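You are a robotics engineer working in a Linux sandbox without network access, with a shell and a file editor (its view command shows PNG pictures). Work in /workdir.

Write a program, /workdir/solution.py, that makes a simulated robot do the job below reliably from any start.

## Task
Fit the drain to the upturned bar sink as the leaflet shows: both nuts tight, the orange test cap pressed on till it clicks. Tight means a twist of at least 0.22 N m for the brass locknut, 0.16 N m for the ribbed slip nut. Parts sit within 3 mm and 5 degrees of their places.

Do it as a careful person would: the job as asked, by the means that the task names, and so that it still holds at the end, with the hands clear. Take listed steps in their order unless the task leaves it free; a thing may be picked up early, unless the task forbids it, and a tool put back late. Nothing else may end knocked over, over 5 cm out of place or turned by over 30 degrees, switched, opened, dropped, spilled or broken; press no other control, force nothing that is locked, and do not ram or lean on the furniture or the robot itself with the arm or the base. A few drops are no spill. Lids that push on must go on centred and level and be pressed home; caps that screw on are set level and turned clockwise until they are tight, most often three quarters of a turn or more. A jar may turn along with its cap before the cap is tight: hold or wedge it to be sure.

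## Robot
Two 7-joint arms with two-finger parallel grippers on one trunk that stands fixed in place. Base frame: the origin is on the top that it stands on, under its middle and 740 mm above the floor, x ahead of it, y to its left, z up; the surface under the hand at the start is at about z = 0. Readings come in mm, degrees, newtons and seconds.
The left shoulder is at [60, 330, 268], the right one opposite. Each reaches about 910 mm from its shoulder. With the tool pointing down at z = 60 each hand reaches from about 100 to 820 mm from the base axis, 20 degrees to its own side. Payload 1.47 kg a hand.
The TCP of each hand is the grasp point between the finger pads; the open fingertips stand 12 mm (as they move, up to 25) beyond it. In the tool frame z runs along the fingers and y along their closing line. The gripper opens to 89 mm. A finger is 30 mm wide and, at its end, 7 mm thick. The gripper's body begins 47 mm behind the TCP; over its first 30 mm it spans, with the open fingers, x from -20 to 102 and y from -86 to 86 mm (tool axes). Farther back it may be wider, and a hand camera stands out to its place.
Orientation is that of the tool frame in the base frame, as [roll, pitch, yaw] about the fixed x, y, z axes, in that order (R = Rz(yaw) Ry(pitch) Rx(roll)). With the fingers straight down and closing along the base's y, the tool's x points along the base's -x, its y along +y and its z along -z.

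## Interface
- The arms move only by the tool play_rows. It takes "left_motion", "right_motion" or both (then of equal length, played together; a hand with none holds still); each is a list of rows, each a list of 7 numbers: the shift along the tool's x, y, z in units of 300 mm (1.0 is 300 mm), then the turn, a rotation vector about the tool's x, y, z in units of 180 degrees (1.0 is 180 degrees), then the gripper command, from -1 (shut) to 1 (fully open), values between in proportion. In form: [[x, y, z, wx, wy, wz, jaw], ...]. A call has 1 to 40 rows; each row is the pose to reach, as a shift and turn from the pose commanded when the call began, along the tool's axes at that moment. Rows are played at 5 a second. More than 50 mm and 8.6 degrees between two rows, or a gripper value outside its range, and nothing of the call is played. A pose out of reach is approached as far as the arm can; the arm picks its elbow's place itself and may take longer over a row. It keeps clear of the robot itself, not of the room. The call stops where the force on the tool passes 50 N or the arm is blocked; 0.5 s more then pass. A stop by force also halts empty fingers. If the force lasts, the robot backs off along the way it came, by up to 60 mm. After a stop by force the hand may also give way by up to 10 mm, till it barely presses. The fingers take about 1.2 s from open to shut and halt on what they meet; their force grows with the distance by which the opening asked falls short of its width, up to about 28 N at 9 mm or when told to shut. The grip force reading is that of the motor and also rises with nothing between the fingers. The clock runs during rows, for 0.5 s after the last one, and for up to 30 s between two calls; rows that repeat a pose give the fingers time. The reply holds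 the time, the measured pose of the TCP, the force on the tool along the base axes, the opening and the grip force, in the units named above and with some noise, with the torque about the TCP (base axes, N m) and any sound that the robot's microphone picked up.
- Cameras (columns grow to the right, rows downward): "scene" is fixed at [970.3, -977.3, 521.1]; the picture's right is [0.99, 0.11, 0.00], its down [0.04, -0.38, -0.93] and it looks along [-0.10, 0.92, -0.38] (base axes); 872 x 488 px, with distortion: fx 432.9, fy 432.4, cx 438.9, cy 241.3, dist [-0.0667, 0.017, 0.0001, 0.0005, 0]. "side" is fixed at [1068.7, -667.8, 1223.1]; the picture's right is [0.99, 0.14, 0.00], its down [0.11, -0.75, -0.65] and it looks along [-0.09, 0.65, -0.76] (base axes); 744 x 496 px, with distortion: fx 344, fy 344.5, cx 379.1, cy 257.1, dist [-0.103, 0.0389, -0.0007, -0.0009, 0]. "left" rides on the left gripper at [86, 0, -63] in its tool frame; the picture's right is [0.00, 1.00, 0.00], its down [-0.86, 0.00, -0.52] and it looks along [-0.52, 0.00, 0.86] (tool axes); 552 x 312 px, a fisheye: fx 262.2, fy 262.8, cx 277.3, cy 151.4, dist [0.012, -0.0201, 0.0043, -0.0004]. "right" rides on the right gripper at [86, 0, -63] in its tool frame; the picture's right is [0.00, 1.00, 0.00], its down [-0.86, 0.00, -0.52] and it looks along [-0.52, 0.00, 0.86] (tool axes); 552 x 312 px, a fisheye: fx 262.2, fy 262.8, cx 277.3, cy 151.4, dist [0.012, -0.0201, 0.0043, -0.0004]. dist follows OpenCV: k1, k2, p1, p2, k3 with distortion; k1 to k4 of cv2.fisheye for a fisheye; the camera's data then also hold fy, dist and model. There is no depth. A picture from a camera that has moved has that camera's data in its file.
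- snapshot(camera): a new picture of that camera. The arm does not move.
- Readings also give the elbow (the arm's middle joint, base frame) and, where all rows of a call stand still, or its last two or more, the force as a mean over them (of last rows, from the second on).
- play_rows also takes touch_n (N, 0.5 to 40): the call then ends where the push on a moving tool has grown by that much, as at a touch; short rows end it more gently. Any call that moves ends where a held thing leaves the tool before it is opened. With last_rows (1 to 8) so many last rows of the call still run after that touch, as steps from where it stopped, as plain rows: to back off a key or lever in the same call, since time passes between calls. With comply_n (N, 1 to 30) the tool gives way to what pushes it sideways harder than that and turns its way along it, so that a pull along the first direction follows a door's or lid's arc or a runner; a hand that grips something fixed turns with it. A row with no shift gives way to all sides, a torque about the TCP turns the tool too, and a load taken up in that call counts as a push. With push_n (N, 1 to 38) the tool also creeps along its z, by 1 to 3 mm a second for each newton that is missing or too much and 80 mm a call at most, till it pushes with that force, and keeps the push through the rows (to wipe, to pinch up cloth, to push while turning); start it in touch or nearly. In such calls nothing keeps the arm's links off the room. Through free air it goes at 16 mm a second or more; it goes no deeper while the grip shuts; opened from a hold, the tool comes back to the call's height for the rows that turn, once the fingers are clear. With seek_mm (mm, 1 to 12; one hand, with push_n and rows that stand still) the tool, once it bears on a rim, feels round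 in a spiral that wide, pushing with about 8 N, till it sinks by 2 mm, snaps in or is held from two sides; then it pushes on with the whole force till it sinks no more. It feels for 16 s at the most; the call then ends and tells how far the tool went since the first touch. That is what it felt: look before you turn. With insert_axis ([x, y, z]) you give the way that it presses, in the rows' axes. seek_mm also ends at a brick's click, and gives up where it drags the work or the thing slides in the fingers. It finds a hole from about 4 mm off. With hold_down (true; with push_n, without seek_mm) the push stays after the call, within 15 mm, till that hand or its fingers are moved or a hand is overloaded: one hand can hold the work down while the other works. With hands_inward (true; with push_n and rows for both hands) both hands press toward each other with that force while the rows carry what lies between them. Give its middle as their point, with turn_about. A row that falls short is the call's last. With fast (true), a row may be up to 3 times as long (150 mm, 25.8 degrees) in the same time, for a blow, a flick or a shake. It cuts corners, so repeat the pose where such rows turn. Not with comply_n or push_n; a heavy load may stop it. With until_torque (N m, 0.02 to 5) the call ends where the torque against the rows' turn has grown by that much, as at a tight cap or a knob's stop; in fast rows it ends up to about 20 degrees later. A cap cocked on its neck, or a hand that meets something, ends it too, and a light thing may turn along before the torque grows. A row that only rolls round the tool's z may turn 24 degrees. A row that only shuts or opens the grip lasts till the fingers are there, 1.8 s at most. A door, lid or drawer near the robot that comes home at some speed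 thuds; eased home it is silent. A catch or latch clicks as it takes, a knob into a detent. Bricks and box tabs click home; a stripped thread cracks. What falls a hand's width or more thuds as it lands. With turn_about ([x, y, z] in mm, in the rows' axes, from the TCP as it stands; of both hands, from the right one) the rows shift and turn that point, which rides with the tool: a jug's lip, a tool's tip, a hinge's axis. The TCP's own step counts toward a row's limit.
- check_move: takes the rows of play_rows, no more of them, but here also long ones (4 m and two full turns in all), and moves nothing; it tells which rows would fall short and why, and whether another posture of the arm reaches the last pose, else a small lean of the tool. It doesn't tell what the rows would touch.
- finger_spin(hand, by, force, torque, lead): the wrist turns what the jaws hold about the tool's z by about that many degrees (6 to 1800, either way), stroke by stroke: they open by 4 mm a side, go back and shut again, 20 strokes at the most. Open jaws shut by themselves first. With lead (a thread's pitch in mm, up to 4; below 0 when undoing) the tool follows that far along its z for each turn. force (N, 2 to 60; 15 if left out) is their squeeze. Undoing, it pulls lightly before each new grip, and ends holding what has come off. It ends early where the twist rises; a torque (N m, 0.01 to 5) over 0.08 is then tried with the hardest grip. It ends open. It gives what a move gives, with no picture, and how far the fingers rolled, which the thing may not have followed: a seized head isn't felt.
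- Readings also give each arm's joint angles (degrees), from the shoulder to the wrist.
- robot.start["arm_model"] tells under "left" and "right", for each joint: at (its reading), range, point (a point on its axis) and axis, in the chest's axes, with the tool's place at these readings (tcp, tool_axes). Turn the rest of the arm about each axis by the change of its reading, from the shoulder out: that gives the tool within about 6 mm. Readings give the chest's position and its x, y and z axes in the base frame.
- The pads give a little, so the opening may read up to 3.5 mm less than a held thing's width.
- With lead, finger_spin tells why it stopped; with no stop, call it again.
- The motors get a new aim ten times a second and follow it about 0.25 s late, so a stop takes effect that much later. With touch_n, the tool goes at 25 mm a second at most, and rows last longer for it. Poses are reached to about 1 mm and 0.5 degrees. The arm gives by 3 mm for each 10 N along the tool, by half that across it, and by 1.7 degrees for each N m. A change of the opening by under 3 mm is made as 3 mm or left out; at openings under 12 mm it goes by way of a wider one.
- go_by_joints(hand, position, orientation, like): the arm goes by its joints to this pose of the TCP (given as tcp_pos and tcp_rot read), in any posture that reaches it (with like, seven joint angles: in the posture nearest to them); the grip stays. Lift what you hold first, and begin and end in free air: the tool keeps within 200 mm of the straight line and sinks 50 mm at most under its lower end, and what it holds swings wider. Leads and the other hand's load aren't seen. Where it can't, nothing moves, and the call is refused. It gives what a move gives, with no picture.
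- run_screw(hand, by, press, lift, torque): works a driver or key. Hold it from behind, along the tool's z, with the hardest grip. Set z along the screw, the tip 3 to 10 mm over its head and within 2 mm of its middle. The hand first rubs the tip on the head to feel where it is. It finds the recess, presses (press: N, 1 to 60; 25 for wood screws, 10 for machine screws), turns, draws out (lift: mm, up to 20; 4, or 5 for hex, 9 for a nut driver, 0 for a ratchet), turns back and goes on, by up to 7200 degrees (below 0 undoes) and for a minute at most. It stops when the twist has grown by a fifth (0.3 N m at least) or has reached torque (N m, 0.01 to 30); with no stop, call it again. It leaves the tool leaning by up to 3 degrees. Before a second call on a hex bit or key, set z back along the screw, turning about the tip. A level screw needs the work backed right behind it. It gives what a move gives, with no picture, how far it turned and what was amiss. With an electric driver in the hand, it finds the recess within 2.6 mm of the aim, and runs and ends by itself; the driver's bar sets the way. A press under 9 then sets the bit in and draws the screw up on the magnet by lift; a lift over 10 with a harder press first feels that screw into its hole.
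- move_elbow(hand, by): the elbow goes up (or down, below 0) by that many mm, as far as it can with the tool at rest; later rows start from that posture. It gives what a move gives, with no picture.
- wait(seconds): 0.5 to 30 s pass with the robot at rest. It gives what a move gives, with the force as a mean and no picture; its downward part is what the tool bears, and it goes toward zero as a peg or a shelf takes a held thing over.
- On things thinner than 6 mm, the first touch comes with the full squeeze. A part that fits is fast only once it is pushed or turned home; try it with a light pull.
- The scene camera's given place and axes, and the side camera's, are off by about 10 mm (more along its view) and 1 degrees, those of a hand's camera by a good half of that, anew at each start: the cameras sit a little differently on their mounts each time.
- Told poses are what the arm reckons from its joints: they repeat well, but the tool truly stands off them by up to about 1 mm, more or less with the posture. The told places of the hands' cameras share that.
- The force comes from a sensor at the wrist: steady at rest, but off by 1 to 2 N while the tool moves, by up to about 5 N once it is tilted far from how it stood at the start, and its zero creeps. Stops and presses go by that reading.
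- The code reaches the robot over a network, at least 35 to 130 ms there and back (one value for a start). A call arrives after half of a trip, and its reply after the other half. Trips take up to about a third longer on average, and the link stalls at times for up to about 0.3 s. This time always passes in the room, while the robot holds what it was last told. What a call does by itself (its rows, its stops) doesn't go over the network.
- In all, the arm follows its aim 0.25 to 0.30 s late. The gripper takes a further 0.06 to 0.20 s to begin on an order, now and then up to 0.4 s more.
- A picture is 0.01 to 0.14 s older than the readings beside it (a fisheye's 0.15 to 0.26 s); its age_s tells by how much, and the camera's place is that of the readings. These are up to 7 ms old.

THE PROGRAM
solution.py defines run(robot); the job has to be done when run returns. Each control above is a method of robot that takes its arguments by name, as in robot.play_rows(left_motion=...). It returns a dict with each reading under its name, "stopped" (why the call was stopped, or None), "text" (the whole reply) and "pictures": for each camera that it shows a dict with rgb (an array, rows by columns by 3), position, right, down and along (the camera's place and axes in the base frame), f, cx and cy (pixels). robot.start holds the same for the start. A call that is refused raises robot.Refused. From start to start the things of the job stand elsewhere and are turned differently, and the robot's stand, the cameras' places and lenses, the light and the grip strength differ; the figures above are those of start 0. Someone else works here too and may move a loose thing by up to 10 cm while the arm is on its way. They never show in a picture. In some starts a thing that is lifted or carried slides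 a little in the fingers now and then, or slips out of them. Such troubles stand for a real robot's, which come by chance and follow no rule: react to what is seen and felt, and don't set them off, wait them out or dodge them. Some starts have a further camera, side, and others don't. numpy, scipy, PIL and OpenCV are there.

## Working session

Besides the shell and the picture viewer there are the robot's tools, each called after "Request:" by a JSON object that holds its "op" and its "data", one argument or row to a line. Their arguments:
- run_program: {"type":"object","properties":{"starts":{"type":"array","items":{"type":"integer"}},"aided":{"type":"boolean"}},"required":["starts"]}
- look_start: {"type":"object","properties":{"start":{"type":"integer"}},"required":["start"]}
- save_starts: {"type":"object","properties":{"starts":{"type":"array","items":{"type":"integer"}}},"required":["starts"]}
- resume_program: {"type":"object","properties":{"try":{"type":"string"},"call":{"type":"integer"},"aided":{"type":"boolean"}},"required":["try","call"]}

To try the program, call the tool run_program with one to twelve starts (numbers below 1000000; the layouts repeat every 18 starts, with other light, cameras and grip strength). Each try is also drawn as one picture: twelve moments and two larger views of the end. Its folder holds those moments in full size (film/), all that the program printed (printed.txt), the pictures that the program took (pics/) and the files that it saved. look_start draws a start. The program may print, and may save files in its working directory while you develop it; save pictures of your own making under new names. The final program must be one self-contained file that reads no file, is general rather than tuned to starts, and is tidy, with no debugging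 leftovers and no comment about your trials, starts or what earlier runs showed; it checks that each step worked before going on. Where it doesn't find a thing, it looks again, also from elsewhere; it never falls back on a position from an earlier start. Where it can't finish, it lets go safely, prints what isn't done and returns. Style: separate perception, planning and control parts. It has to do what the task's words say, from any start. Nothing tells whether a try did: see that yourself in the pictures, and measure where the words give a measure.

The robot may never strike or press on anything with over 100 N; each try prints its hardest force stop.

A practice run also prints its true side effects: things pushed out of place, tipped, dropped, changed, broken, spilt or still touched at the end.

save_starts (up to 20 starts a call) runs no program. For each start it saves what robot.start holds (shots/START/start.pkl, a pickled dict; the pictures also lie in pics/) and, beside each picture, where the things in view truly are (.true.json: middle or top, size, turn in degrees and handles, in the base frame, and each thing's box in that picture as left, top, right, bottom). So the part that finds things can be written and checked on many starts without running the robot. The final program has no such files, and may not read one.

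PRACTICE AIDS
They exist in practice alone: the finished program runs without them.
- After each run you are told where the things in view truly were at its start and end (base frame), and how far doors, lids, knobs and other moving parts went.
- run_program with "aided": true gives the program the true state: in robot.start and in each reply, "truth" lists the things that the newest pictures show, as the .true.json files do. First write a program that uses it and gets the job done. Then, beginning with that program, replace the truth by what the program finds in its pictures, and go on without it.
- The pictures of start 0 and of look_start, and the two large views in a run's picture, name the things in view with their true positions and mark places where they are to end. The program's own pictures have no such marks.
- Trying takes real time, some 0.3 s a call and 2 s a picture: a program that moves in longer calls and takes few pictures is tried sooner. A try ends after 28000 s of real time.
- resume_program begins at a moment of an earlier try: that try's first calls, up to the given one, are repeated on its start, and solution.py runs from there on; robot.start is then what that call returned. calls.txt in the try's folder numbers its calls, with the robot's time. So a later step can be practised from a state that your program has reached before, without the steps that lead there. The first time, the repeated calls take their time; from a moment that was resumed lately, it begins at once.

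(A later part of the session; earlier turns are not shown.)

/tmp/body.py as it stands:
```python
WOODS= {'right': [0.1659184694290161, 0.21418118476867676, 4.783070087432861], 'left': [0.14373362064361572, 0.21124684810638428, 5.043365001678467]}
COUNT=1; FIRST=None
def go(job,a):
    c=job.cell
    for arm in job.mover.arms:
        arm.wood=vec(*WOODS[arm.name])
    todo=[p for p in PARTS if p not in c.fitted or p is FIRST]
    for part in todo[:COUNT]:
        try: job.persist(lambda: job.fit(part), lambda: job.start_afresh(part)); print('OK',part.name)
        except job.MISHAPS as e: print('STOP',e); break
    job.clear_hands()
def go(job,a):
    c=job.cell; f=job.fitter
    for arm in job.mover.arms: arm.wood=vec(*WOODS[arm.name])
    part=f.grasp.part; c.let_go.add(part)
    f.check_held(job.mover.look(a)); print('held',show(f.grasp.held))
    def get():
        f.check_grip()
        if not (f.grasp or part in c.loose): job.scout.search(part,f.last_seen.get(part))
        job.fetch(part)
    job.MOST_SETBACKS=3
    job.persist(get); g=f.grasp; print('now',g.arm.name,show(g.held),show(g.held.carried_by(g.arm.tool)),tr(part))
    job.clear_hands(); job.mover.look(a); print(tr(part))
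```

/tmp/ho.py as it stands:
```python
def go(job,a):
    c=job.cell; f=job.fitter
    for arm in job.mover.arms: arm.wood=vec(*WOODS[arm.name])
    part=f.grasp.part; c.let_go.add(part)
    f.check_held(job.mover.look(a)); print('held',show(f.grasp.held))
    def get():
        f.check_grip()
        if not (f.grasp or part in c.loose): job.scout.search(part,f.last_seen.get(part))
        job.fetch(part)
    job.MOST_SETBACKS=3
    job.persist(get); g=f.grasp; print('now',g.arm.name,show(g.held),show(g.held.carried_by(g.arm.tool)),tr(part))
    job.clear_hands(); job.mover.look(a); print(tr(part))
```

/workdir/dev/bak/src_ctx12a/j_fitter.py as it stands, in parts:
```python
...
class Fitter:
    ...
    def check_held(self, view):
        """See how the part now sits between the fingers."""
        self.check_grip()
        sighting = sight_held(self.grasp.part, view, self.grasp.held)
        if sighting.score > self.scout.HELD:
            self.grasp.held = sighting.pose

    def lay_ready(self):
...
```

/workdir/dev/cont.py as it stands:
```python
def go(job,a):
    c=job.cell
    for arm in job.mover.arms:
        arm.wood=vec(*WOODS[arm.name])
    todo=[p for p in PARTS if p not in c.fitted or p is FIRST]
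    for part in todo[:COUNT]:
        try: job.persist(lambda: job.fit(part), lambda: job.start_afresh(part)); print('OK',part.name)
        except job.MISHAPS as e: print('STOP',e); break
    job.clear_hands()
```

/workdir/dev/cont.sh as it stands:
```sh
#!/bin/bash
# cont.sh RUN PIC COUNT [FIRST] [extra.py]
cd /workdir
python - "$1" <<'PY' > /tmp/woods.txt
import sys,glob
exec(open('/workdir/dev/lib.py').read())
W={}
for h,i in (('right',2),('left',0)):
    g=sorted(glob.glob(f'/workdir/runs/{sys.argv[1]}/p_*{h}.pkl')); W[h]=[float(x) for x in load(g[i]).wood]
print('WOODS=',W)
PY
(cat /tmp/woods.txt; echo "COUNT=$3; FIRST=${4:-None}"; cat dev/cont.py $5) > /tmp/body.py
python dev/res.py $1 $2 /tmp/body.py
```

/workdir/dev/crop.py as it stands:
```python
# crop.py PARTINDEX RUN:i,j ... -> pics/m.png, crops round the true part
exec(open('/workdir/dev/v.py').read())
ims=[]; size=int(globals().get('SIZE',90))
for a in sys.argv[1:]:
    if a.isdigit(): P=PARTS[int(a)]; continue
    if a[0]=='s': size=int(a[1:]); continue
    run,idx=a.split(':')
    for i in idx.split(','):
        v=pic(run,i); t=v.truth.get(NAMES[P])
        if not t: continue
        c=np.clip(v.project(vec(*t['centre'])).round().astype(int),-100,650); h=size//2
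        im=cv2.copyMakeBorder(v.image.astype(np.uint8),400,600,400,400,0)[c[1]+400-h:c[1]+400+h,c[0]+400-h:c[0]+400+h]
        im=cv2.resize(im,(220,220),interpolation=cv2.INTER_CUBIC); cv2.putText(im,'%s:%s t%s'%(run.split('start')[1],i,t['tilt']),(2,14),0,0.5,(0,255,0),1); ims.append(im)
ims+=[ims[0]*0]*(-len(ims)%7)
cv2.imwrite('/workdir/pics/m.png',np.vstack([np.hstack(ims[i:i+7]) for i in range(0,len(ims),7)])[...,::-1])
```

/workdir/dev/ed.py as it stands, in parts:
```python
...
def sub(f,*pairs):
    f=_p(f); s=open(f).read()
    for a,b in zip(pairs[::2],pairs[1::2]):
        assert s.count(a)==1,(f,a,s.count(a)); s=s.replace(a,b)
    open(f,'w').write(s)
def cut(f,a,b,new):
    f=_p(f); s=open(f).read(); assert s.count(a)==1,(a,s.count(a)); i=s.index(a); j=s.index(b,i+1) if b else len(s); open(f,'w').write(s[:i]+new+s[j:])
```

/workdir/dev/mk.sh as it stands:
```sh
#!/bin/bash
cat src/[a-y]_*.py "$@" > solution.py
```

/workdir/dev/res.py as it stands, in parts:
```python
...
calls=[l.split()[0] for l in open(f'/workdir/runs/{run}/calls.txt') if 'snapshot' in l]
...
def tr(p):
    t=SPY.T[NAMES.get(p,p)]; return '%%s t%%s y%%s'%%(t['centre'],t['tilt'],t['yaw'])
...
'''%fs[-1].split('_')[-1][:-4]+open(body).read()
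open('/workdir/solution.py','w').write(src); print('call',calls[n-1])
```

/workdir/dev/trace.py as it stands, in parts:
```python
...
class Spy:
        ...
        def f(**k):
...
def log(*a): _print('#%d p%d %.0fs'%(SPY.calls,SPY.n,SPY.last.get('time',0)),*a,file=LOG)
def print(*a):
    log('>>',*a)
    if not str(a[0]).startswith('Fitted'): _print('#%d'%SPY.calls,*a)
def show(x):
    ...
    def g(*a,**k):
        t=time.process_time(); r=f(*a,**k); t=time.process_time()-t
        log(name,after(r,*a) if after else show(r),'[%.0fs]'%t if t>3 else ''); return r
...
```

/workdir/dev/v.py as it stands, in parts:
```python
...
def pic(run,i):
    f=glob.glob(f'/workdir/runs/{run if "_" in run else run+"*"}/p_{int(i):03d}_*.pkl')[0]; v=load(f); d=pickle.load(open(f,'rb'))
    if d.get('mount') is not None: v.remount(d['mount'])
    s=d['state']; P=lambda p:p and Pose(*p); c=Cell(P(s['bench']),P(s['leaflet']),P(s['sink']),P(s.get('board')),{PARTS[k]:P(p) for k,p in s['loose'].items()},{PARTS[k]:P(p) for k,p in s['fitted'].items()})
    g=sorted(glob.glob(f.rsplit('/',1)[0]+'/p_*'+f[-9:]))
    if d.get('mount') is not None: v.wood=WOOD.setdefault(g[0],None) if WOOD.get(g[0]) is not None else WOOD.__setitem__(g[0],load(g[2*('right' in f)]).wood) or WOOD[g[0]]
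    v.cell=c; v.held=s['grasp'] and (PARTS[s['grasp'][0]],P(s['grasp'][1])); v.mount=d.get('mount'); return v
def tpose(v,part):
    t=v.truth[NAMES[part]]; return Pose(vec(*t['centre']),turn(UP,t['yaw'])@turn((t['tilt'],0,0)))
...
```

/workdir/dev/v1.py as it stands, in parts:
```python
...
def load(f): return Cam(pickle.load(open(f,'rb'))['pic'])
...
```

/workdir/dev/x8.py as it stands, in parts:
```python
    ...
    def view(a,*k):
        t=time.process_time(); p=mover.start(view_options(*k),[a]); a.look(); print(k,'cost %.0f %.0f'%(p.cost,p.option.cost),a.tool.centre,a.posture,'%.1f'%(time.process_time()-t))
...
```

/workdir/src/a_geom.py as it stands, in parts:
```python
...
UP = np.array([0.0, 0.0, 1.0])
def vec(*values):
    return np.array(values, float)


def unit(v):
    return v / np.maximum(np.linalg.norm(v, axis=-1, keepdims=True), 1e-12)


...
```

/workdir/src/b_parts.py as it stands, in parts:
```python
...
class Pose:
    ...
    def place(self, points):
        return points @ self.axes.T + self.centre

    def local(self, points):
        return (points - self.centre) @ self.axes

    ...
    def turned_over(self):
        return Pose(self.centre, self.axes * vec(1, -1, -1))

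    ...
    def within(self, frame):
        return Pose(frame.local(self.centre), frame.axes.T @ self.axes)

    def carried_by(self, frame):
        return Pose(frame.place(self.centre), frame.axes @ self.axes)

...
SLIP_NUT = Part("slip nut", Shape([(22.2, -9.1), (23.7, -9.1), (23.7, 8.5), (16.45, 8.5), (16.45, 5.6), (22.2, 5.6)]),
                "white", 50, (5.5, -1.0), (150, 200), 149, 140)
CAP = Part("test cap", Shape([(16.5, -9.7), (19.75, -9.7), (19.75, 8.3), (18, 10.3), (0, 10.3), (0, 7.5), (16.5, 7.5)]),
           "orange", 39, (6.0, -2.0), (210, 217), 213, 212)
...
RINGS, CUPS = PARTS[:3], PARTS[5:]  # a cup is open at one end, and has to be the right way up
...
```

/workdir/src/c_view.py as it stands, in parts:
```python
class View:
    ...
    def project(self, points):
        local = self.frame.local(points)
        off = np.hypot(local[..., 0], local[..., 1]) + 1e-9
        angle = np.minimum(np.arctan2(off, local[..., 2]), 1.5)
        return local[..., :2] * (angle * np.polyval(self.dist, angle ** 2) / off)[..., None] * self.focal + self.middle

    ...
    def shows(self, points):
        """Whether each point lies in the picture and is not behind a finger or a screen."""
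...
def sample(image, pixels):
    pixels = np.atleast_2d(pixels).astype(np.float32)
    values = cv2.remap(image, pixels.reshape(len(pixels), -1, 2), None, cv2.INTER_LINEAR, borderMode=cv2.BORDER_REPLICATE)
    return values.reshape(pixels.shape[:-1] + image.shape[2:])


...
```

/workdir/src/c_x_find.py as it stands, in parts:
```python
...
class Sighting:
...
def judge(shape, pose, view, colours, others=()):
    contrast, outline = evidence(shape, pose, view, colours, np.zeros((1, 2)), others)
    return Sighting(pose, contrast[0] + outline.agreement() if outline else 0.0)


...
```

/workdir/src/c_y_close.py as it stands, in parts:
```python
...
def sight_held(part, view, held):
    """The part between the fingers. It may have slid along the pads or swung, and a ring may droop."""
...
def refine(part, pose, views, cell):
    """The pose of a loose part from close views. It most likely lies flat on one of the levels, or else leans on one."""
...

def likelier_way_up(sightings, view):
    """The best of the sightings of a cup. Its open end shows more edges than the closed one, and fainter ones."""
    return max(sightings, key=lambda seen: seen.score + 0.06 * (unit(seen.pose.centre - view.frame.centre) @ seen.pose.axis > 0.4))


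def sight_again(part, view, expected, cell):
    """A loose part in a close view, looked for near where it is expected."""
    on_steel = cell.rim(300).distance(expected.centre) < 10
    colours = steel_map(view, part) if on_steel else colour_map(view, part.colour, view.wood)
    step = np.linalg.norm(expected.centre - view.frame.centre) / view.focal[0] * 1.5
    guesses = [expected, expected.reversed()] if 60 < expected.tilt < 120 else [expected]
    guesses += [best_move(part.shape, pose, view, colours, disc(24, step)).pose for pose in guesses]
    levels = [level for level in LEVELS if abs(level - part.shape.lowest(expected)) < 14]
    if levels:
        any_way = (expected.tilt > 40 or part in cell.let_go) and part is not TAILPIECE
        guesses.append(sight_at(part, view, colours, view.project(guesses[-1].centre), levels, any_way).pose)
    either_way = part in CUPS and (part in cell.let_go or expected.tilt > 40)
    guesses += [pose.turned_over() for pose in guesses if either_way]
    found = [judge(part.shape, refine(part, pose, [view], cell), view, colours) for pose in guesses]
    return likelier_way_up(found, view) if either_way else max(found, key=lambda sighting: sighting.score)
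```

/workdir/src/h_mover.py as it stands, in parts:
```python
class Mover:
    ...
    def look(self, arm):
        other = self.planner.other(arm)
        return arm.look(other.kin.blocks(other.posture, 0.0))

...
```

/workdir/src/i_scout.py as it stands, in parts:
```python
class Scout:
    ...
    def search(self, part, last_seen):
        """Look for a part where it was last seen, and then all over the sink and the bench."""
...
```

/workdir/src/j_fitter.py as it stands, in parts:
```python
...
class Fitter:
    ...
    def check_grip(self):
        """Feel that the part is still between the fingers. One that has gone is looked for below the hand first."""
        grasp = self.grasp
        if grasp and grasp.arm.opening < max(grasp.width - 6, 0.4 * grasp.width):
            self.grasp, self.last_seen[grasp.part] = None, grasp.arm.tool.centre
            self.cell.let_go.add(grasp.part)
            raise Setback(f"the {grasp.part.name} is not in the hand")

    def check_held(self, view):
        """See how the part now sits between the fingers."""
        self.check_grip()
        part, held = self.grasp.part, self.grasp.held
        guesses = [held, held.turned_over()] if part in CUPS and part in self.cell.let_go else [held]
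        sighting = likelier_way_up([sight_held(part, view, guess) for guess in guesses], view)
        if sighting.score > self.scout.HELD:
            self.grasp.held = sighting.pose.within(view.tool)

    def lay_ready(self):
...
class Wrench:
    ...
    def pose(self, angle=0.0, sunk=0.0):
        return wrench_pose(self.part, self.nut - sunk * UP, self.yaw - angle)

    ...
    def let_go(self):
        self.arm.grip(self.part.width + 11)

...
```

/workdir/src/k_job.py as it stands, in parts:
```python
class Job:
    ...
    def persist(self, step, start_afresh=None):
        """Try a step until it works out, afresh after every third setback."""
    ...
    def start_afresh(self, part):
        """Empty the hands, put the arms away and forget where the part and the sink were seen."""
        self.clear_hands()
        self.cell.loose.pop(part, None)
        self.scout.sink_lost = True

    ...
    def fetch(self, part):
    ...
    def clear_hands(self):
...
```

```bash
cd /workdir; sed -n 15,30p src/b_parts.py; sed -n 60,72p src/c_view.py; cat > /tmp/hol.py <<'E'
exec(open('/workdir/dev/v.py').read())
import re,collections
def hollow(part,pose,view):
    shape=part.shape; eye=pose.local(view.frame.centre)
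    z=shape.high if eye[2]>0 else shape.low
    a=np.linspace(0,2*np.pi,36,endpoint=False)
    def ring(r):
        p=pose.place(np.column_stack([r*np.cos(a),r*np.sin(a),0*a+z])); p=p[view.shows(p)]
        return sample(view.tones,view.project(p))[:,2] if len(p)>5 else np.array([np.nan])
    rs=(9,12,14,16,18) if part is CAP else (17.5,19,20.5,22,23)
    return abs(eye[2]-z)/np.linalg.norm(eye-z*UP),[np.median(ring(r)) for r in rs]
for run in sorted(glob.glob('/workdir/runs/053_start*')):
    run=run.split('/')[-1]
    for l in open(f'/workdir/runs/{run}/log.txt'):
        m=re.match(r'#\d+ p(\d+) \S+ (sight_again|sight_held) (test cap|slip nut).* t(\d+)( y\S+)? *$',l)
        if not m or 20<int(m[4])<160: continue
        part=CAP if 'cap' in m[3] else SLIP_NUT
        if int(m[4])<20 and hash((run,m[1]))%4: continue
        v=pic(run,m[1]); 
        if m[2]=='sight_held': s=sight_held(part,v,v.held[1])
        else: s=sight_again(part,v,v.cell.loose.get(part) or tpose(v,part),v.cell)
        c,h=hollow(part,s.pose,v); print(part.name[-3:],'T'+m[4],run[9:],m[1],m[2][6:],'t%.0f s%.2f c%.2f'%(s.pose.tilt,s.score,c),np.round(np.array(h)-h[-1],2))
E
python /tmp/hol.py | sort
```

```text
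        self.section = ndimage.binary_erosion(self.section)

    def contains(self, points):
        column = np.hypot(points[..., 0], points[..., 1]) / self.CELL + 0.5
        row = (points[..., 2] - self.low) / self.CELL + 1.5
        rows, columns = self.section.shape
        return self.section[np.clip(row, 0, rows - 1).astype(int), np.minimum(column, columns - 1).astype(int)]

    def hides(self, points, eye):
        """Whether the solid stands between each point and the eye, all in its own frame."""
        ray = unit(eye - points)
        middle = vec(0, 0, (self.low + self.high) / 2)
        reach = np.hypot(self.radius, (self.high - self.low) / 2)
        depths = np.sum((middle - points) * ray, axis=1)[:, None] + np.arange(-reach, reach, 0.9)
        return np.any(self.contains(points[:, None] + ray[:, None] * depths[..., None]) & (depths > 0.6), axis=1)

    @cached_property
    def open_pixels(self):
        """Mask of the pixels that show the room rather than the robot."""
        return self.full_size(ndimage.binary_erosion(self.shows(self.ground(self.coarse_pixels(), 0.0))))

    @cached_property
    def tones(self):
        """For each pixel, in logarithms: redness, yellowness and brightness."""
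        red, green, blue = np.moveaxis(np.log(cv2.GaussianBlur(self.image, (0, 0), 0.5) + 8.0), 2, 0)
        return np.dstack([red - green, green - blue, green])

    def wood_tone(self):
        """The tones of the bench top: the commonest among the yellower pixels before the robot."""
cap T0 0 129 again t0 s1.43 c0.98 [0.03 0.03 0.03 0.02 0.  ]
cap T0 0 130 again t2 s1.51 c0.99 [-0.03 -0.03 -0.03 -0.03  0.  ]
cap T0 0 131 again t0 s1.47 c0.98 [-0.01  0.    0.01  0.02  0.  ]
cap T0 1 165 again t0 s1.61 c1.00 [0.07 0.07 0.07 0.07 0.  ]
cap T0 7 129 again t0 s1.61 c0.90 [0.02 0.02 0.02 0.02 0.  ]
cap T0 7 130 again t0 s0.14 c0.69 [0.22 0.21 0.16 0.16 0.  ]
cap T0 7 131 again t0 s1.60 c0.91 [0.03 0.04 0.03 0.04 0.  ]
cap T0 9 240 again t0 s1.60 c0.72 [0.06 0.06 0.06 0.06 0.  ]
cap T0 9 242 again t0 s1.58 c0.66 [0.07 0.07 0.07 0.07 0.  ]
cap T0 9 244 held t0 s1.55 c0.46 [0.18 0.17 0.16 0.1  0.  ]
cap T0 9 248 again t0 s1.57 c0.67 [-0.13 -0.09 -0.09 -0.07  0.  ]
cap T175 6 91 again t0 s1.47 c0.59 [-0.32 -0.22 -0.16 -0.13  0.  ]
cap T175 6 92 again t6 s1.55 c0.66 [-0.22 -0.26 -0.22 -0.16  0.  ]
cap T175 6 93 held t4 s1.47 c0.41 [-1.38 -1.32 -1.12 -0.8   0.  ]
cap T180 0 135 again t0 s1.61 c0.70 [-0.87 -0.8  -0.75 -0.59  0.  ]
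cap T180 0 136 again t0 s1.64 c0.65 [-0.85 -0.75 -0.68 -0.51  0.  ]
cap T180 0 137 held t3 s1.48 c0.39 [-0.67 -0.59 -0.5  -0.42  0.  ]
cap T180 1 170 again t0 s1.53 c0.87 [-0.91 -0.79 -0.72 -0.56  0.  ]
cap T180 1 171 again t0 s1.51 c0.67 [-1.   -0.89 -0.82 -0.66  0.  ]
cap T180 1 172 held t2 s1.51 c0.43 [-0.97 -0.87 -0.83 -0.73  0.  ]
cap T180 11 131 again t0 s1.50 c0.86 [-0.76 -0.73 -0.68 -0.58  0.  ]
cap T180 11 132 again t0 s1.53 c0.79 [-0.84 -0.75 -0.67 -0.58  0.  ]
cap T180 11 133 held t2 s1.52 c0.61 [-0.42 -0.42 -0.34 -0.19  0.  ]
cap T180 3 117 again t0 s1.50 c0.84 [-0.98 -0.86 -0.78 -0.48  0.  ]
cap T180 3 118 again t0 s1.53 c0.69 [-1.05 -0.91 -0.81 -0.6   0.  ]
cap T180 3 119 held t1 s1.36 c0.40 [-1.05 -0.96 -0.89 -0.77  0.  ]
nut T0 0 123 held t0 s1.64 c0.45 [0.05 0.05 0.03 0.02 0.  ]
nut T0 0 126 again t0 s1.61 c0.96 [0.01 0.04 0.03 0.04 0.  ]
nut T0 0 127 again t0 s1.48 c0.90 [0.02 0.02 0.03 0.03 0.  ]
nut T0 1 157 again t2 s1.54 c0.91 [0.04 0.04 0.05 0.05 0.  ]
nut T0 1 163 again t4 s1.50 c0.92 [0.03 0.03 0.03 0.04 0.  ]
nut T0 11 119 held t0 s1.59 c0.43 [0.09 0.11 0.09 0.07 0.  ]
nut T0 3 91 again t0 s1.34 c0.63 [-0.    0.07  0.07  0.06  0.  ]
nut T0 6 83 again t0 s1.45 c0.67 [0.03 0.03 0.02 0.01 0.  ]
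nut T0 9 232 held t0 s1.49 c0.80 [ 0.01 -0.01 -0.01 -0.03  0.  ]
nut T0 9 237 again t0 s1.41 c0.82 [0.01 0.06 0.06 0.04 0.  ]
nut T0 9 239 held t0 s1.70 c0.47 [0.09 0.12 0.12 0.1  0.  ]
nut T178 3 111 held t1 s1.15 c0.80 [-0.48 -0.41 -0.22 -0.01  0.  ]
nut T180 3 104 again t0 s1.27 c0.98 [-0.57 -0.42 -0.07  0.08  0.  ]
nut T180 3 105 again t17 s1.05 c0.92 [-0.41 -0.31 -0.1  -0.02  0.  ]
nut T180 3 106 again t0 s1.27 c0.98 [-0.55 -0.38 -0.02  0.1   0.  ]
nut T180 3 107 again t2 s0.97 c0.87 [-0.68 -0.57 -0.23  0.02  0.  ]
nut T180 3 109 again t0 s1.24 c0.98 [-0.58 -0.42 -0.08  0.09  0.  ]
nut T180 3 110 again t0 s1.10 c0.92 [-0.63 -0.52 -0.16  0.07  0.  ]
nut T180 3 96 again t0 s0.78 c0.55 [-0.36 -0.26 -0.06  0.02  0.  ]
nut T180 3 98 again t0 s1.21 c0.98 [-0.55 -0.38 -0.03  0.11  0.  ]
nut T180 3 99 again t2 s0.96 c0.86 [-0.67 -0.62 -0.23  0.02  0.  ]
```

```bash
cd /workdir; sed -n 38,47p src/b_parts.py; sed -n 119,125p src/b_parts.py; sed -n 262,285p src/b_parts.py; cat dev/ed.py
```

```text
    def ring(self, radius, height, angles):
        """Points round the axis and the level directions that the surface faces there."""
        facing = angles
        if self.flats and radius == self.radius:
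            pitch = 2 * np.pi / self.flats
            facing = (np.floor(angles / pitch) + 0.5) * pitch
            radius = radius / np.cos(angles - facing)
        points = np.column_stack([radius * np.cos(angles), radius * np.sin(angles), np.full(len(angles), height)])
        return points, np.column_stack([np.cos(facing), np.sin(facing), np.zeros(len(angles))])

    def reversed(self):
        """Turned end for end about the upright."""
        return Pose(self.centre, turn(UP, 180) @ self.axes)

    def turned_over(self):
        return Pose(self.centre, self.axes * vec(1, -1, -1))

SINK_RIM = Sheet([(135, -120, 2), (135, 120, 2), (120, 135, 2), (-120, 135, 2), (-135, 120, 2), (-135, -120, 2),
                  (-120, -135, 2), (120, -135, 2)], 22)
SPIGOT = Shape([(15.15, -43.7), (22.9, -40), (22.9, -24.3), (19.2, -20.3), (19.2, -11.9), (19.65, -11.9), (19.65, 0), (15.15, 0)])
SPIGOT_TOP, BOWL_TOP, BOWL_HALF, RIM_HALF = 140.0, 100.0, 115.0, 135.0
GASKET = Part("rubber gasket", ring_shape(23.6, 29.8, 4), "black", 11, (6.0, -1.0), (139, 152), 102, 102, offset=24.2, play=1.4)
FRICTION_RING = Part("friction ring", ring_shape(23.5, 29.8, 2), "red", 60, (7.0, -1.0), (111, 124), 105, 105)
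FRICTION_RING_BY_WALL = replace(FRICTION_RING, width=11, overlap=(6.0, -1.0), release=(139, 152), offset=24.2, play=1.4)
LOCKNUT = Part("locknut", ring_shape(23.05, 28.5, 10.8, flats=8), "brass", 57, (6.5, 0.0), (117, 124), 120.5, 111.5)
WASHER = Part("tailpiece washer", Shape([
    (10.8, -6.25), (13.7, -6.25), (13.7, -1.2), (19, -1.2), (19, 1.2), (13.7, 1.2), (13.7, 4.6), (12.3, 6.25), (10.8, 6.25)]),
    "white", 38, (2.7, 0.5), (139, 145), 141.25, 141.25, play=1.2)
TAILPIECE = Part("tailpiece", Shape([(14.5, -37.5), (18.9, -37.5), (18.9, -36.5), (15.75, -36.5), (15.75, 37.5), (14.5, 37.5)]),
                 "brass", 32, (14.0, -2.0), (177.5, 182.5), 180, 180, band=20, flat=(0, 92.4, 180), play=1.4)
SLIP_NUT = Part("slip nut", Shape([(22.2, -9.1), (23.7, -9.1), (23.7, 8.5), (16.45, 8.5), (16.45, 5.6), (22.2, 5.6)]),
                "white", 50, (5.5, -1.0), (150, 200), 149, 140)
CAP = Part("test cap", Shape([(16.5, -9.7), (19.75, -9.7), (19.75, 8.3), (18, 10.3), (0, 10.3), (0, 7.5), (16.5, 7.5)]),
           "orange", 39, (6.0, -2.0), (210, 217), 213, 212)
PARTS = [GASKET, FRICTION_RING, LOCKNUT, WASHER, TAILPIECE, SLIP_NUT, CAP]
THREADS = {LOCKNUT: Thread(0.42, 0.28, 0, 3.0, (270, 180, 90), 18), SLIP_NUT: Thread(0.34, 0.215, -38, 8.0, (120, 90, 60), 6)}
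RINGS, CUPS = PARTS[:3], PARTS[5:]  # a cup is open at one end, and has to be the right way up
RAIL_TOP, BOARD_TOP = 21.0, 9.0
LEVELS = (0.0, BOARD_TOP, RAIL_TOP, BOWL_TOP)
BOARD_HALF, PEGS, PEG_HALF = vec(85, 95, BOARD_TOP), (vec(-40, -48, 0), vec(40, 48, 0)), vec(15, 15, 29)
BOARD = Sheet([BOARD_HALF * (x, y, 1) for x, y in ((1, -1), (1, 1), (-1, 1), (-1, -1))], 10)
def _p(f): return '/workdir/'+(f if '/' in f else 'src/'+f+'.py')
def sub(f,*pairs):
    f=_p(f); s=open(f).read()
    for a,b in zip(pairs[::2],pairs[1::2]):
        assert s.count(a)==1,(f,a,s.count(a)); s=s.replace(a,b)
    open(f,'w').write(s)
def cut(f,a,b,new):
    f=_p(f); s=open(f).read(); assert s.count(a)==1,(a,s.count(a)); i=s.index(a); j=s.index(b,i+1) if b else len(s); open(f,'w').write(s[:i]+new+s[j:])
```

```bash
cd /workdir; cat > /tmp/e9.py <<'E'
exec(open('/workdir/dev/ed.py').read())
cut('c_y_close','def likelier_way_up','def sight_again','''def either_way_up(part, pose, view):
    """The pose of a cup, turned over if the view asks for that: at its open end it is darker inside the rim than on it."""
    shape, eye = part.shape, pose.local(view.frame.centre)
    end, rim = shape.high if eye[2] > 0 else shape.low, shape.profile[:2, 0].mean()
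    if abs(unit(eye - end * UP)[2]) < 0.3:
        return pose
    circles = [pose.place(shape.ring(radius, end, np.radians(np.arange(0, 360, 10)))[0]) for radius in (rim - 5.5, rim)]
    inside, on_rim = (np.median(sample(view.tones, view.project(circle))[:, 2]) for circle in circles)
    return pose if (inside < on_rim - 0.17) == (eye[2] < 0) else pose.turned_over()


''')
sub('c_y_close','''    found = [judge(part.shape, refine(part, pose, [view], cell), view, colours) for pose in guesses]
    return likelier_way_up(found, view) if either_way else max(found, key=lambda sighting: sighting.score)
''','''    found = [judge(part.shape, refine(part, pose, [view], cell), view, colours) for pose in guesses]
    best = max(found, key=lambda sighting: sighting.score)
    return Sighting(either_way_up(part, best.pose, view), best.score) if either_way else best
''')
sub('j_fitter','''        guesses = [held, held.turned_over()] if part in CUPS and part in self.cell.let_go else [held]
        sighting = likelier_way_up([sight_held(part, view, guess) for guess in guesses], view)
        if sighting.score > self.scout.HELD:
            self.grasp.held = sighting.pose.within(view.tool)
''','''        sighting = sight_held(part, view, held)
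        if sighting.score > self.scout.HELD:
            unsure = part in CUPS and part in self.cell.let_go
            self.grasp.held = (either_way_up(part, sighting.pose, view) if unsure else sighting.pose).within(view.tool)
''')
E
python /tmp/e9.py; dev/cont.sh 053_start0 137 1 None /tmp/ho.py
```

```text
call 848
```

Request:
{"op": "resume_program", "data": {
  "try": "053_start0",
  "call": 894,
  "aided": true
}}

```text
start 0: the program ran to its end; ended at 1535 s after 51 calls; force stops 0; side effects: none; picture: runs/058_start0/film.png
truly, at the start (base frame, mm): upturned bar sink middle [492.0, 37.0, 70.0], turned -74.0 degrees; rubber gasket middle [609.0, -223.0, 23.0], turned 101.0 degrees; friction ring middle [544.0, -308.0, 22.0], turned 101.0 degrees; tailpiece washer middle [474.0, 485.0, 6.0], turned 35.0 degrees; flanged tailpiece middle [472.0, 310.0, 47.0], turned 163.0 degrees; brass locknut middle [452.0, -255.0, 27.0], turned 101.0 degrees; ribbed slip nut middle [633.0, 443.0, 9.0], turned -54.0 degrees; test cap middle [346.0, 393.0, 10.0], turned -162.0 degrees; leaflet middle [199.0, -36.0, 133.0], turned 90.0 degrees; pipe board middle [490.0, 360.0, 15.0], turned 90.0 degrees; ring board middle [537.0, -273.0, 11.0], turned 101.0 degrees
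truly, at the end (base frame, mm): upturned bar sink middle [492.0, 37.0, 70.0], turned -74.0 degrees; rubber gasket middle [562.0, -138.0, 2.0], turned 120.0 degrees; friction ring middle [567.0, -101.0, 4.0], turned -140.0 degrees; tailpiece washer middle [545.0, 83.0, 106.0], turned -27.0 degrees; flanged tailpiece middle [402.0, 202.0, 18.0], turned 87.0 degrees; brass locknut middle [457.0, -172.0, 10.0], turned -43.0 degrees; ribbed slip nut middle [592.0, 519.0, 9.0], turned -77.0 degrees; test cap middle [353.0, 271.0, 10.0], turned 97.0 degrees; pipe board middle [490.0, 360.0, 15.0], turned 90.0 degrees; ring board middle [537.0, -274.0, 11.0], turned 101.0 degrees
#2 held [-0.1  0.  17.9] t14.5 y-30
#29 now right [-1.  -1.  18.8] t179.7 y119 [650.5   0.5 330.6] t92.5 y-3 [651.0, 0.0, 331.0] t92 y176.0
#51 [353.0, 271.0, 10.0] t0 y97.0
```

```bash
cd /workdir; python - <<'E'
exec(open('/workdir/dev/ed.py').read())
sub('dev/res.py',"print('call',calls[n-1])","print('call',min((l.split() for l in open(f'/workdir/runs/{run}/calls.txt') if 'snapshot' in l),key=lambda l:abs(float(l[1])-d['read']['time']))[0])")
E
grep -n " p9[3-9] \| p10[0-9] \| p11[0-2] " runs/053_start3/log.txt | cut -c1-200 | grep -v "look_closer\|nearby" | tail -40
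```

```text
335:#697 p98 966s sight_again slip nut [428.1 263.2  18.1] t0.0 y-0 s=1.21| err [1.1 1.2 9.1] t180 y110.0 
338:#703 p99 972s sight_again slip nut [428.1 261.8  10. ] t2.1 y-0 s=0.96| err [ 1.1 -0.2  1. ] t180 y110.0 
339:#703 p99 972s note_loose  cap[612 348  20]17 sket[ 571 -214   21]0 ring[ 488 -301   17]0 knut[ 493 -194    5]0 sher[328 338   6]0 iece[344 171  37]0 
340:#703 p99 972s >> Setback: the slip nut is no longer where it was.
341:#707 p99 979s park True right 
342:#708 p99 980s park True left 
343:#709 p99 982s start right c2/0 q[ 97  13 -63  77  -3  77  36] [514.1  11.2 463.1] t156.0 y0 
344:#715 p100 989s start right c4/0 q[ 74  17 -57  70  36  91 -66] [497.2  28.1 463.1] t156.0 y90 
345:#717 p101 990s find_sink ([497.9  10.3 140. ] t0.0 y9, 0.78) 
346:#720 p101 995s start right c2/0 q[ 71  28 -47  81  20  80  23] [530.9  10.3 273.8] t180.0 y0 
347:#722 p102 996s sight_stack [497.5  10.9 140. ] t0.0 y9 s=0.52| err [ 0.5 -1.1 -0. ] t0 y99.0 
348:#723 p102 998s park True left 
349:#724 p102 999s start right c15/14 q[ 73  25 -17  80   2  52  13] [423.  254.1 304.3] t156.0 y45 
350:#726 p103 1000s find_board ([511.9 396.   -0. ] t0.0 y84, 0.53) 
351:#726 p103 1000s note_loose  cap[612 348  20]17 sket[ 571 -214   21]0 ring[ 488 -301   17]0 knut[ 493 -194    5]0 sher[328 338   6]0 iece[344 171  37]0  nut[429 261  22]24 
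352:#729 p103 1008s park True right 
353:#735 p103 1016s start left c19/16 q[-164  -28  156   99   22   90 -154] [437.9 266.1  35.9] t144.8 y-136 
354:#737 p104 1017s sight_again slip nut [429.1 262.2  18.1] t0.0 y-1 s=1.27| err [2.1 0.2 9.1] t180 y110.0 
357:#740 p105 1020s sight_again slip nut [424.2 257.2  15.8] t17.3 y1 s=1.05| err [-2.8 -4.8  6.8] t180 y110.0 
360:#746 p105 1032s park True left 
361:#748 p105 1035s start right c33/18 q[ 95  49 -37  74   0  59  58] [415.  259.3  34. ] t152.7 y14 [3s]
362:#751 p106 1038s sight_again slip nut [426.  263.2  18.1] t0.0 y-1 s=1.27| err [-1.   1.2  9.1] t180 y110.0 
365:#757 p107 1045s sight_again slip nut [428.3 261.4  10. ] t2.3 y-1 s=0.97| err [ 1.3 -0.6  1. ] t180 y110.0 
366:#757 p107 1045s note_loose  cap[612 348  20]17 sket[ 571 -214   21]0 ring[ 488 -301   17]0 knut[ 493 -194    5]0 sher[328 338   6]0 iece[344 171  37]0 
367:#757 p107 1045s >> Setback: the slip nut is no longer where it was.
368:#760 p107 1050s park True left 
369:#761 p107 1051s start right c15/9 q[ 73  29 -16  74  -5  57  32] [426.6 259.8 304.3] t156.0 y30 
370:#764 p108 1054s find_board ([511.7 395.1  -0. ] t0.0 y84, 0.59) 
371:#764 p108 1054s note_loose  cap[612 348  20]17 sket[ 571 -214   21]0 ring[ 488 -301   17]0 knut[ 493 -194    5]0 sher[328 338   6]0 iece[344 171  37]0  nut[430 260  21]24 
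372:#767 p108 1062s park True right 
373:#773 p108 1069s start left c19/16 q[-164  -28  156  100   23   90 -154] [438.6 265.3  34.9] t144.8 y-136 
374:#775 p109 1070s sight_again slip nut [428.7 262.1  18.1] t0.0 y-1 s=1.24| err [1.7 0.1 9.1] t180 y110.0 
377:#781 p110 1076s sight_again slip nut [424.7 261.   14.5] t0.3 y-1 s=1.10| err [-2.3 -1.   5.5] t180 y110.0 
380:#786 p110 1084s feel False left [426.6 262.6  34.9] F[ 0.1 -1.3  0.4] w65.1 short 0.9 
381:#789 p110 1089s rodgap 7 play_rows [-131.    1.  137.  138.   10.   52. -143.]
382:#791 p111 1090s sight_held slip nut from [-0.1 -0.  17.1] ax11.6 to [-1.7  0.3 24.9] t167.0 y-139 s=1.15 ax12.8 | err [ 4.   0.2 -3.5] t178 
383:#793 p111 1094s start left c30/22 q[-113  -28  110  115   36   71 -161] [517.2 263.   33.8] t167.0 y-141 
384:#795 p111 1098s feel True left [517.5 262.6  37.7] F[-0.1 -1.6  0.5] w49.3 short 8.0 
385:#802 p111 1110s start left c15/11 q[-137  -40  122   92   32   72  -27] [613.2 347.3  37.7] t174.6 y-6 
386:#805 p112 1112s sight_again test cap [618.  352.9  16.2] t21.4 y2 s=1.50| err [-0.  -0.1  0.2] t18 y163.0 
```

```bash
cd /workdir; cat > /tmp/ho.py <<'E'
def go(job,a):
    c=job.cell; f=job.fitter
    for arm in job.mover.arms: arm.wood=vec(*WOODS[arm.name])
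    part=FIRST; c.let_go.add(part)
    if f.grasp: f.check_held(job.mover.look(a)); print('held',show(f.grasp.held))
    def get():
        f.check_grip()
        if not (f.grasp or part in c.loose): job.scout.search(part,f.last_seen.get(part))
        job.fetch(part)
    job.MOST_SETBACKS=4
    job.persist(get,lambda:job.start_afresh(part)); g=f.grasp; print('now',g.arm.name,show(g.held),show(g.held.carried_by(g.arm.tool)),tr(part))
    job.clear_hands(); job.mover.look(a); print(tr(part))
E
dev/cont.sh 053_start3 103 1 SLIP_NUT /tmp/ho.py
```

```text
call 732
```

Request:
{"op": "resume_program", "data": {
  "try": "053_start3",
  "call": 732,
  "aided": true
}}

```text
start 3: the program ran to its end; ended at 1102 s after 59 calls; force stops 0; side effects: drain slip nut is still touched; picture: runs/059_start3/film.png
truly, at the start (base frame, mm): upturned bar sink middle [497.0, 12.0, 70.0], turned 99.0 degrees; rubber gasket middle [543.0, -245.0, 23.0], turned 107.0 degrees; friction ring middle [488.0, -335.0, 22.0], turned 107.0 degrees; tailpiece washer middle [400.0, 307.0, 6.0], turned -47.0 degrees; flanged tailpiece middle [510.0, 258.0, 17.0], turned 162.0 degrees; brass locknut middle [390.0, -292.0, 27.0], turned 107.0 degrees; ribbed slip nut middle [367.0, 418.0, 9.0], turned -86.0 degrees; test cap middle [618.0, 353.0, 16.0], turned 163.0 degrees; leaflet middle [179.0, -22.0, 133.0], turned 95.0 degrees; ring board middle [477.0, -302.0, 11.0], turned 107.0 degrees; pipe board middle [517.0, 399.0, 15.0], turned 80.0 degrees
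truly, at the end (base frame, mm): upturned bar sink middle [497.0, 12.0, 70.0], turned 99.0 degrees; rubber gasket middle [593.0, -232.0, 14.0], turned 103.0 degrees; friction ring middle [487.0, -300.0, 17.0], turned 127.0 degrees; tailpiece washer middle [327.0, 338.0, 6.0], turned -145.0 degrees; flanged tailpiece middle [343.0, 172.0, 38.0], turned -23.0 degrees; brass locknut middle [494.0, -193.0, 6.0], turned -141.0 degrees; ribbed slip nut middle [428.0, 262.0, 83.0], turned 110.0 degrees; test cap middle [618.0, 353.0, 16.0], turned 163.0 degrees; pipe board middle [517.0, 399.0, 15.0], turned 80.0 degrees; leaflet middle [178.0, -21.0, 133.0], turned 95.0 degrees
#57 now right [ 0.2  0.7 17.5] t178.3 y35 [427.4 260.8  82.6] t1.8 y0 [428.0, 262.0, 83.0] t180 y110.0
#57 The hands could not be put away: no safe way there was found.
#59 [428.0, 262.0, 83.0] t180 y110.0
```

```bash
cd /workdir; cut -c1-200 runs/059_start3/log.txt | head -60
```

```text
#3 p0 1006s park True right 
#5 p0 1009s start left c14/12 q[-134  -25  120   89   22   79  -16] [614.3 340.9 279.3] t180.0 y0 
#8 p1 1013s find_board ([516.7 399.8  -0. ] t0.0 y81, 0.52) 
#8 p1 1013s note_loose  cap[612 348  20]17 sket[ 571 -214   21]0 ring[ 488 -301   17]0 knut[ 493 -194    5]0 sher[328 338   6]0 iece[344 171  37]0  nut[435 265  22]18 
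#9 p1 1018s start left c15/13 q[-137  -35  129   98   27   92  -12] [445.6 267.6  39.7] t149.9 y3 
#12 p2 1020s sight_again slip nut [435.  264.   17.5] t0.0 y-3 s=1.05| err [8.  2.  8.5] t180 y110.0 
#12 p2 1020s look_closer [424.4 261.9   9.1] t0.0 y-3 
#12 p2 1020s nearby_grasp opt c11 [428.1 262.3  26.7] t168.0 y6 
#15 p3 1025s sight_again slip nut [426.8 262.    8.5] t180.0 y-0 s=1.08| err [-0.2  0.  -0.5] t180 y110.0 
#15 p3 1025s look_closer [426.6 262.    8.5] t180.0 y-0 
#15 p3 1025s nearby_grasp None 
#18 p3 1038s park True left 
#20 p3 1043s start right c17/13 q[ 86  46 -28  82  -4  46  70] [396.7 262.   99.3] t156.0 y0 
#22 p4 1044s sight_again slip nut [427.  261.2   8.5] t180.0 y-0 s=1.27| err [ 0.  -0.8 -0.5] t180 y110.0 
#22 p4 1044s look_closer [427.3 260.8  17.5] t180.0 y-0 
#27 p4 1053s start right c3/0 q[ 73  45 -26  73  30  58 -49] [427.3 258.7 136.4] t168.0 y90 
#29 p5 1054s sight_again slip nut [427.6 263.1   8.5] t180.0 y0 s=1.17| err [ 0.6  1.1 -0.5] t180 y110.0 
#29 p5 1054s look_closer [427.3 262.6   8.5] t180.0 y0 
#29 p5 1054s examine None [4s]
#36 p5 1071s start right c16/11 q[ 96  48 -50  82  37  56   5] [424.2 260.3  26.7] t168.0 y36 
#39 p6 1073s sight_again slip nut [428.9 262.9  17.5] t180.0 y0 s=1.25| err [1.9 0.9 8.5] t180 y110.0 
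#39 p6 1073s look_closer [428.9 262.9  17.5] t180.0 y0 
#39 p6 1073s nearby_grasp opt c0 [428.9 262.9  34.6] t180.0 y36 
#45 p7 1081s sight_again slip nut [426.8 261.3   8.5] t180.0 y0 s=1.21| err [-0.2 -0.7 -0.5] t180 y110.0 
#45 p7 1081s look_closer [426.8 261.5   8.5] t180.0 y0 
#45 p7 1081s nearby_grasp opt c0 [426.8 261.5  25.6] t180.0 y36 
#50 p8 1087s sight_again slip nut [427.8 261.5   9.3] t178.2 y-0 s=1.26| err [ 0.8 -0.5  0.3] t180 y110.0 
#50 p8 1087s look_closer [427.1 261.3   8.5] t180.0 y0 
#50 p8 1087s nearby_grasp opt c0 [427.1 261.3  25.6] t180.0 y36 
#52 p8 1094s feel False right [427.1 260.9  25.7] F[-0.5  0.1 -0.3] w65.6 short 0.4 
#57 p9 1100s sight_held slip nut from [ 0.2 -0.  17.2] ax0.0 to [ 0.2  0.7 17.5] t1.7 y35 s=1.32 ax1.7 | err [-1.2  0.6  0.4] t180 
#57 p9 1100s >> now right [ 0.2  0.7 17.5] t178.3 y35 [427.4 260.8  82.6] t1.8 y0 [428.0, 262.0, 83.0] t180 y110.0
#57 p9 1100s >> The hands could not be put away: no safe way there was found.
#59 p10 1102s >> [428.0, 262.0, 83.0] t180 y110.0
```

```bash
cd /workdir; python dev/crop.py 5 059_start3:2,3,4,7,8,9 053_start3:111 053_start0:123; cat > /tmp/hol2.py <<'E'
exec(open('/tmp/hol.py').read().split('for run in')[0])
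for run,i in (('059_start3',9),('053_start3',111),('053_start0',123)):
    v=pic(run,i); s=sight_held(SLIP_NUT,v,v.held[1]); print(show(s) if 0 else s.score, hollow(SLIP_NUT,s.pose,v))
E
python /tmp/hol2.py
```

```text
1.326253569822705 (np.float64(0.6321520949632494), [np.float32(4.9267755), np.float32(4.9532604), np.float32(4.983839), np.float32(5.006282), np.float32(5.0285883)])
1.147419973110979 (np.float64(0.8001606883173742), [np.float32(4.713091), np.float32(4.7848372), np.float32(4.9750648), np.float32(5.183912), np.float32(5.197082)])
1.644888393016882 (np.float64(0.4465145452318893), [np.float32(5.1253896), np.float32(5.1298566), np.float32(5.1073117), np.float32(5.0941224), np.float32(5.075651)])
```

View /workdir/pics/m.png

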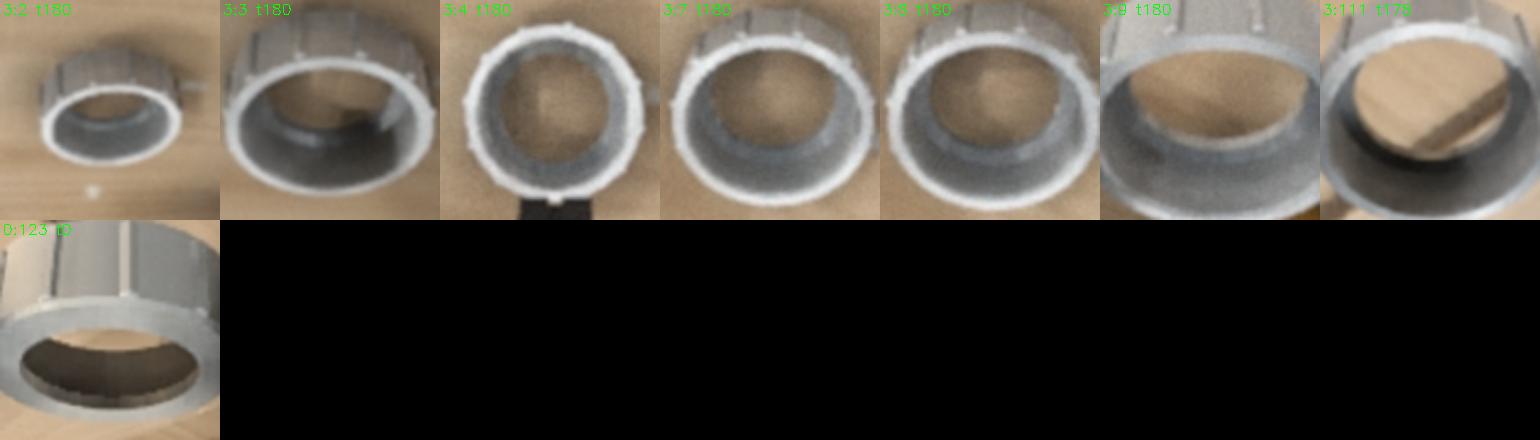

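```bash
cd /workdir; python - <<'E'
exec(open('/workdir/dev/ed.py').read())
sub('j_fitter','''        part, held = self.grasp.part, self.grasp.held
        sighting = sight_held(part, view, held)
        if sighting.score > self.scout.HELD:
            unsure = part in CUPS and part in self.cell.let_go
            self.grasp.held = (either_way_up(part, sighting.pose, view) if unsure else sighting.pose).within(view.tool)
''','''        sighting = sight_held(self.grasp.part, view, self.grasp.held)
        if sighting.score > self.scout.HELD:
            self.grasp.held = sighting.pose.within(view.tool)
''')
E
dev/cont.sh 053_start3 103 1 SLIP_NUT /tmp/ho.py
```

```text
call 732
```

Request:
{"op": "resume_program", "data": {
  "try": "053_start3",
  "call": 732,
  "aided": true
}}

```text
start 3: the program ran to its end; ended at 1172 s after 100 calls; force stops 0; side effects: none; picture: runs/060_start3/film.png
truly, at the start (base frame, mm): upturned bar sink middle [497.0, 12.0, 70.0], turned 99.0 degrees; rubber gasket middle [543.0, -245.0, 23.0], turned 107.0 degrees; friction ring middle [488.0, -335.0, 22.0], turned 107.0 degrees; tailpiece washer middle [400.0, 307.0, 6.0], turned -47.0 degrees; flanged tailpiece middle [510.0, 258.0, 17.0], turned 162.0 degrees; brass locknut middle [390.0, -292.0, 27.0], turned 107.0 degrees; ribbed slip nut middle [367.0, 418.0, 9.0], turned -86.0 degrees; test cap middle [618.0, 353.0, 16.0], turned 163.0 degrees; leaflet middle [179.0, -22.0, 133.0], turned 95.0 degrees; ring board middle [477.0, -302.0, 11.0], turned 107.0 degrees; pipe board middle [517.0, 399.0, 15.0], turned 80.0 degrees
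truly, at the end (base frame, mm): upturned bar sink middle [497.0, 12.0, 70.0], turned 99.0 degrees; rubber gasket middle [593.0, -232.0, 14.0], turned 103.0 degrees; friction ring middle [487.0, -300.0, 17.0], turned 127.0 degrees; tailpiece washer middle [327.0, 338.0, 6.0], turned -145.0 degrees; flanged tailpiece middle [343.0, 172.0, 38.0], turned -23.0 degrees; brass locknut middle [494.0, -193.0, 6.0], turned -141.0 degrees; ribbed slip nut middle [519.0, 261.0, 9.0], turned -111.0 degrees; test cap middle [618.0, 353.0, 16.0], turned 163.0 degrees; pipe board middle [517.0, 399.0, 15.0], turned 80.0 degrees; ring board middle [491.0, -316.0, 11.0], turned 104.0 degrees
#76 now left [3.2 0.8 7.8] t168.4 y-125 [652.   -1.9 334.7] t87.6 y178 [651.0, -2.0, 334.0] t88 y1.0
#100 [519.0, 261.0, 9.0] t0 y-111.0
```

```bash
cd /workdir; sed -n '24,70p' runs/060_start3/log.txt | cut -c1-200; python - <<'E'
import pickle,glob
for f in sorted(glob.glob('/workdir/runs/060_start3/p_*.pkl')):
    d=pickle.load(open(f,'rb')); t={t['name']:t for t in d['read'].get('truth',[])}
    print(f[-16:],d['read']['time'],t.get('ring board',{}).get('centre'))
E
```

```text
#46 p7 1080s sight_again slip nut [427.  261.3   8.5] t180.0 y-0 s=1.19| err [ 0.  -0.7 -0.5] t180 y110.0 
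#46 p7 1080s look_closer [426.9 261.3   8.5] t180.0 y-0 
#46 p7 1080s nearby_grasp opt c0 [426.9 261.3  25.6] t180.0 y36 
#51 p7 1089s feel False right [426.9 261.6  25.2] F[-0.5  0.3 -0.6] w65.6 short 0.7 
#56 p8 1095s sight_held slip nut from [-0.3 -0.  16.7] ax-0.4 to [-0.2  0.7 17.2] t1.2 y36 s=1.30 ax1.2 | err [-0.2  0.6  0.2] t180 
#57 p8 1097s park True left 
#61 p8 1116s start right c13/0 q[ 30  36 -32  92 108  97  67] [650.5 -17.2 329.3] t88.8 y172 [14s]
#63 p9 1117s sight_held slip nut from [-0.2  0.7 17.2] ax1.2 to [-4.4  0.7  6.2] t1.1 y36 s=1.08 ax-1.0 | err [ -4.8   1.  -11.3] t88 
#66 p9 1123s start left c8/2 q[-162  -16  154  110   95   88  -27] [633.1  73.7 339.9] t94.1 y12 
#71 p9 1133s feel False left [647.7   5.  335.4] F[-0.3 -2.5  1.2] w65.1 short 0.6 
#76 p10 1140s sight_held slip nut from [-0.6  0.  18.3] ax11.9 to [3.2 0.8 7.8] t168.4 y-125 s=1.33 ax11.4 | err [0.9 0.8 0. ] t88 
#76 p10 1140s hand_over None [17s]
#76 p10 1140s >> now left [3.2 0.8 7.8] t168.4 y-125 [652.   -1.9 334.7] t87.6 y178 [651.0, -2.0, 334.0] t88 y1.0
#79 p10 1148s park True right 
#86 p10 1156s start left c26/22 q[-138  -14  140  120   22   58 -137] [520.4 264.6  16.1] t168.4 y-126 
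#88 p10 1159s feel True left [520.7 264.5  25.7] F[-0.5 -1.5  0.5] w49.3 short 13.6 
#91 p10 1162s park True right 
#98 p10 1171s park True left 
#100 p11 1172s >> [519.0, 261.0, 9.0] t0 y-111.0
3/p_001_left.pkl 1011.7 [491.0, -316.0, 11.0]
3/p_002_left.pkl 1020.0 [491.0, -316.0, 11.0]
/p_003_right.pkl 1038.3 None
/p_004_right.pkl 1048.2 None
/p_005_right.pkl 1067.8 None
/p_006_right.pkl 1073.3 None
/p_007_right.pkl 1079.9 None
/p_008_right.pkl 1094.6 None
/p_009_right.pkl 1116.9 None
3/p_010_left.pkl 1140.0 [491.0, -316.0, 11.0]
/p_011_right.pkl 1172.0 [491.0, -316.0, 11.0]
```

```bash
cd /workdir; cp -r src dev/bak/src_ctx13a; dev/mk.sh dev/trace.py; python -c "import ast;ast.parse(open('solution.py').read())"; grep -c likelier solution.py
```

```text
0
```

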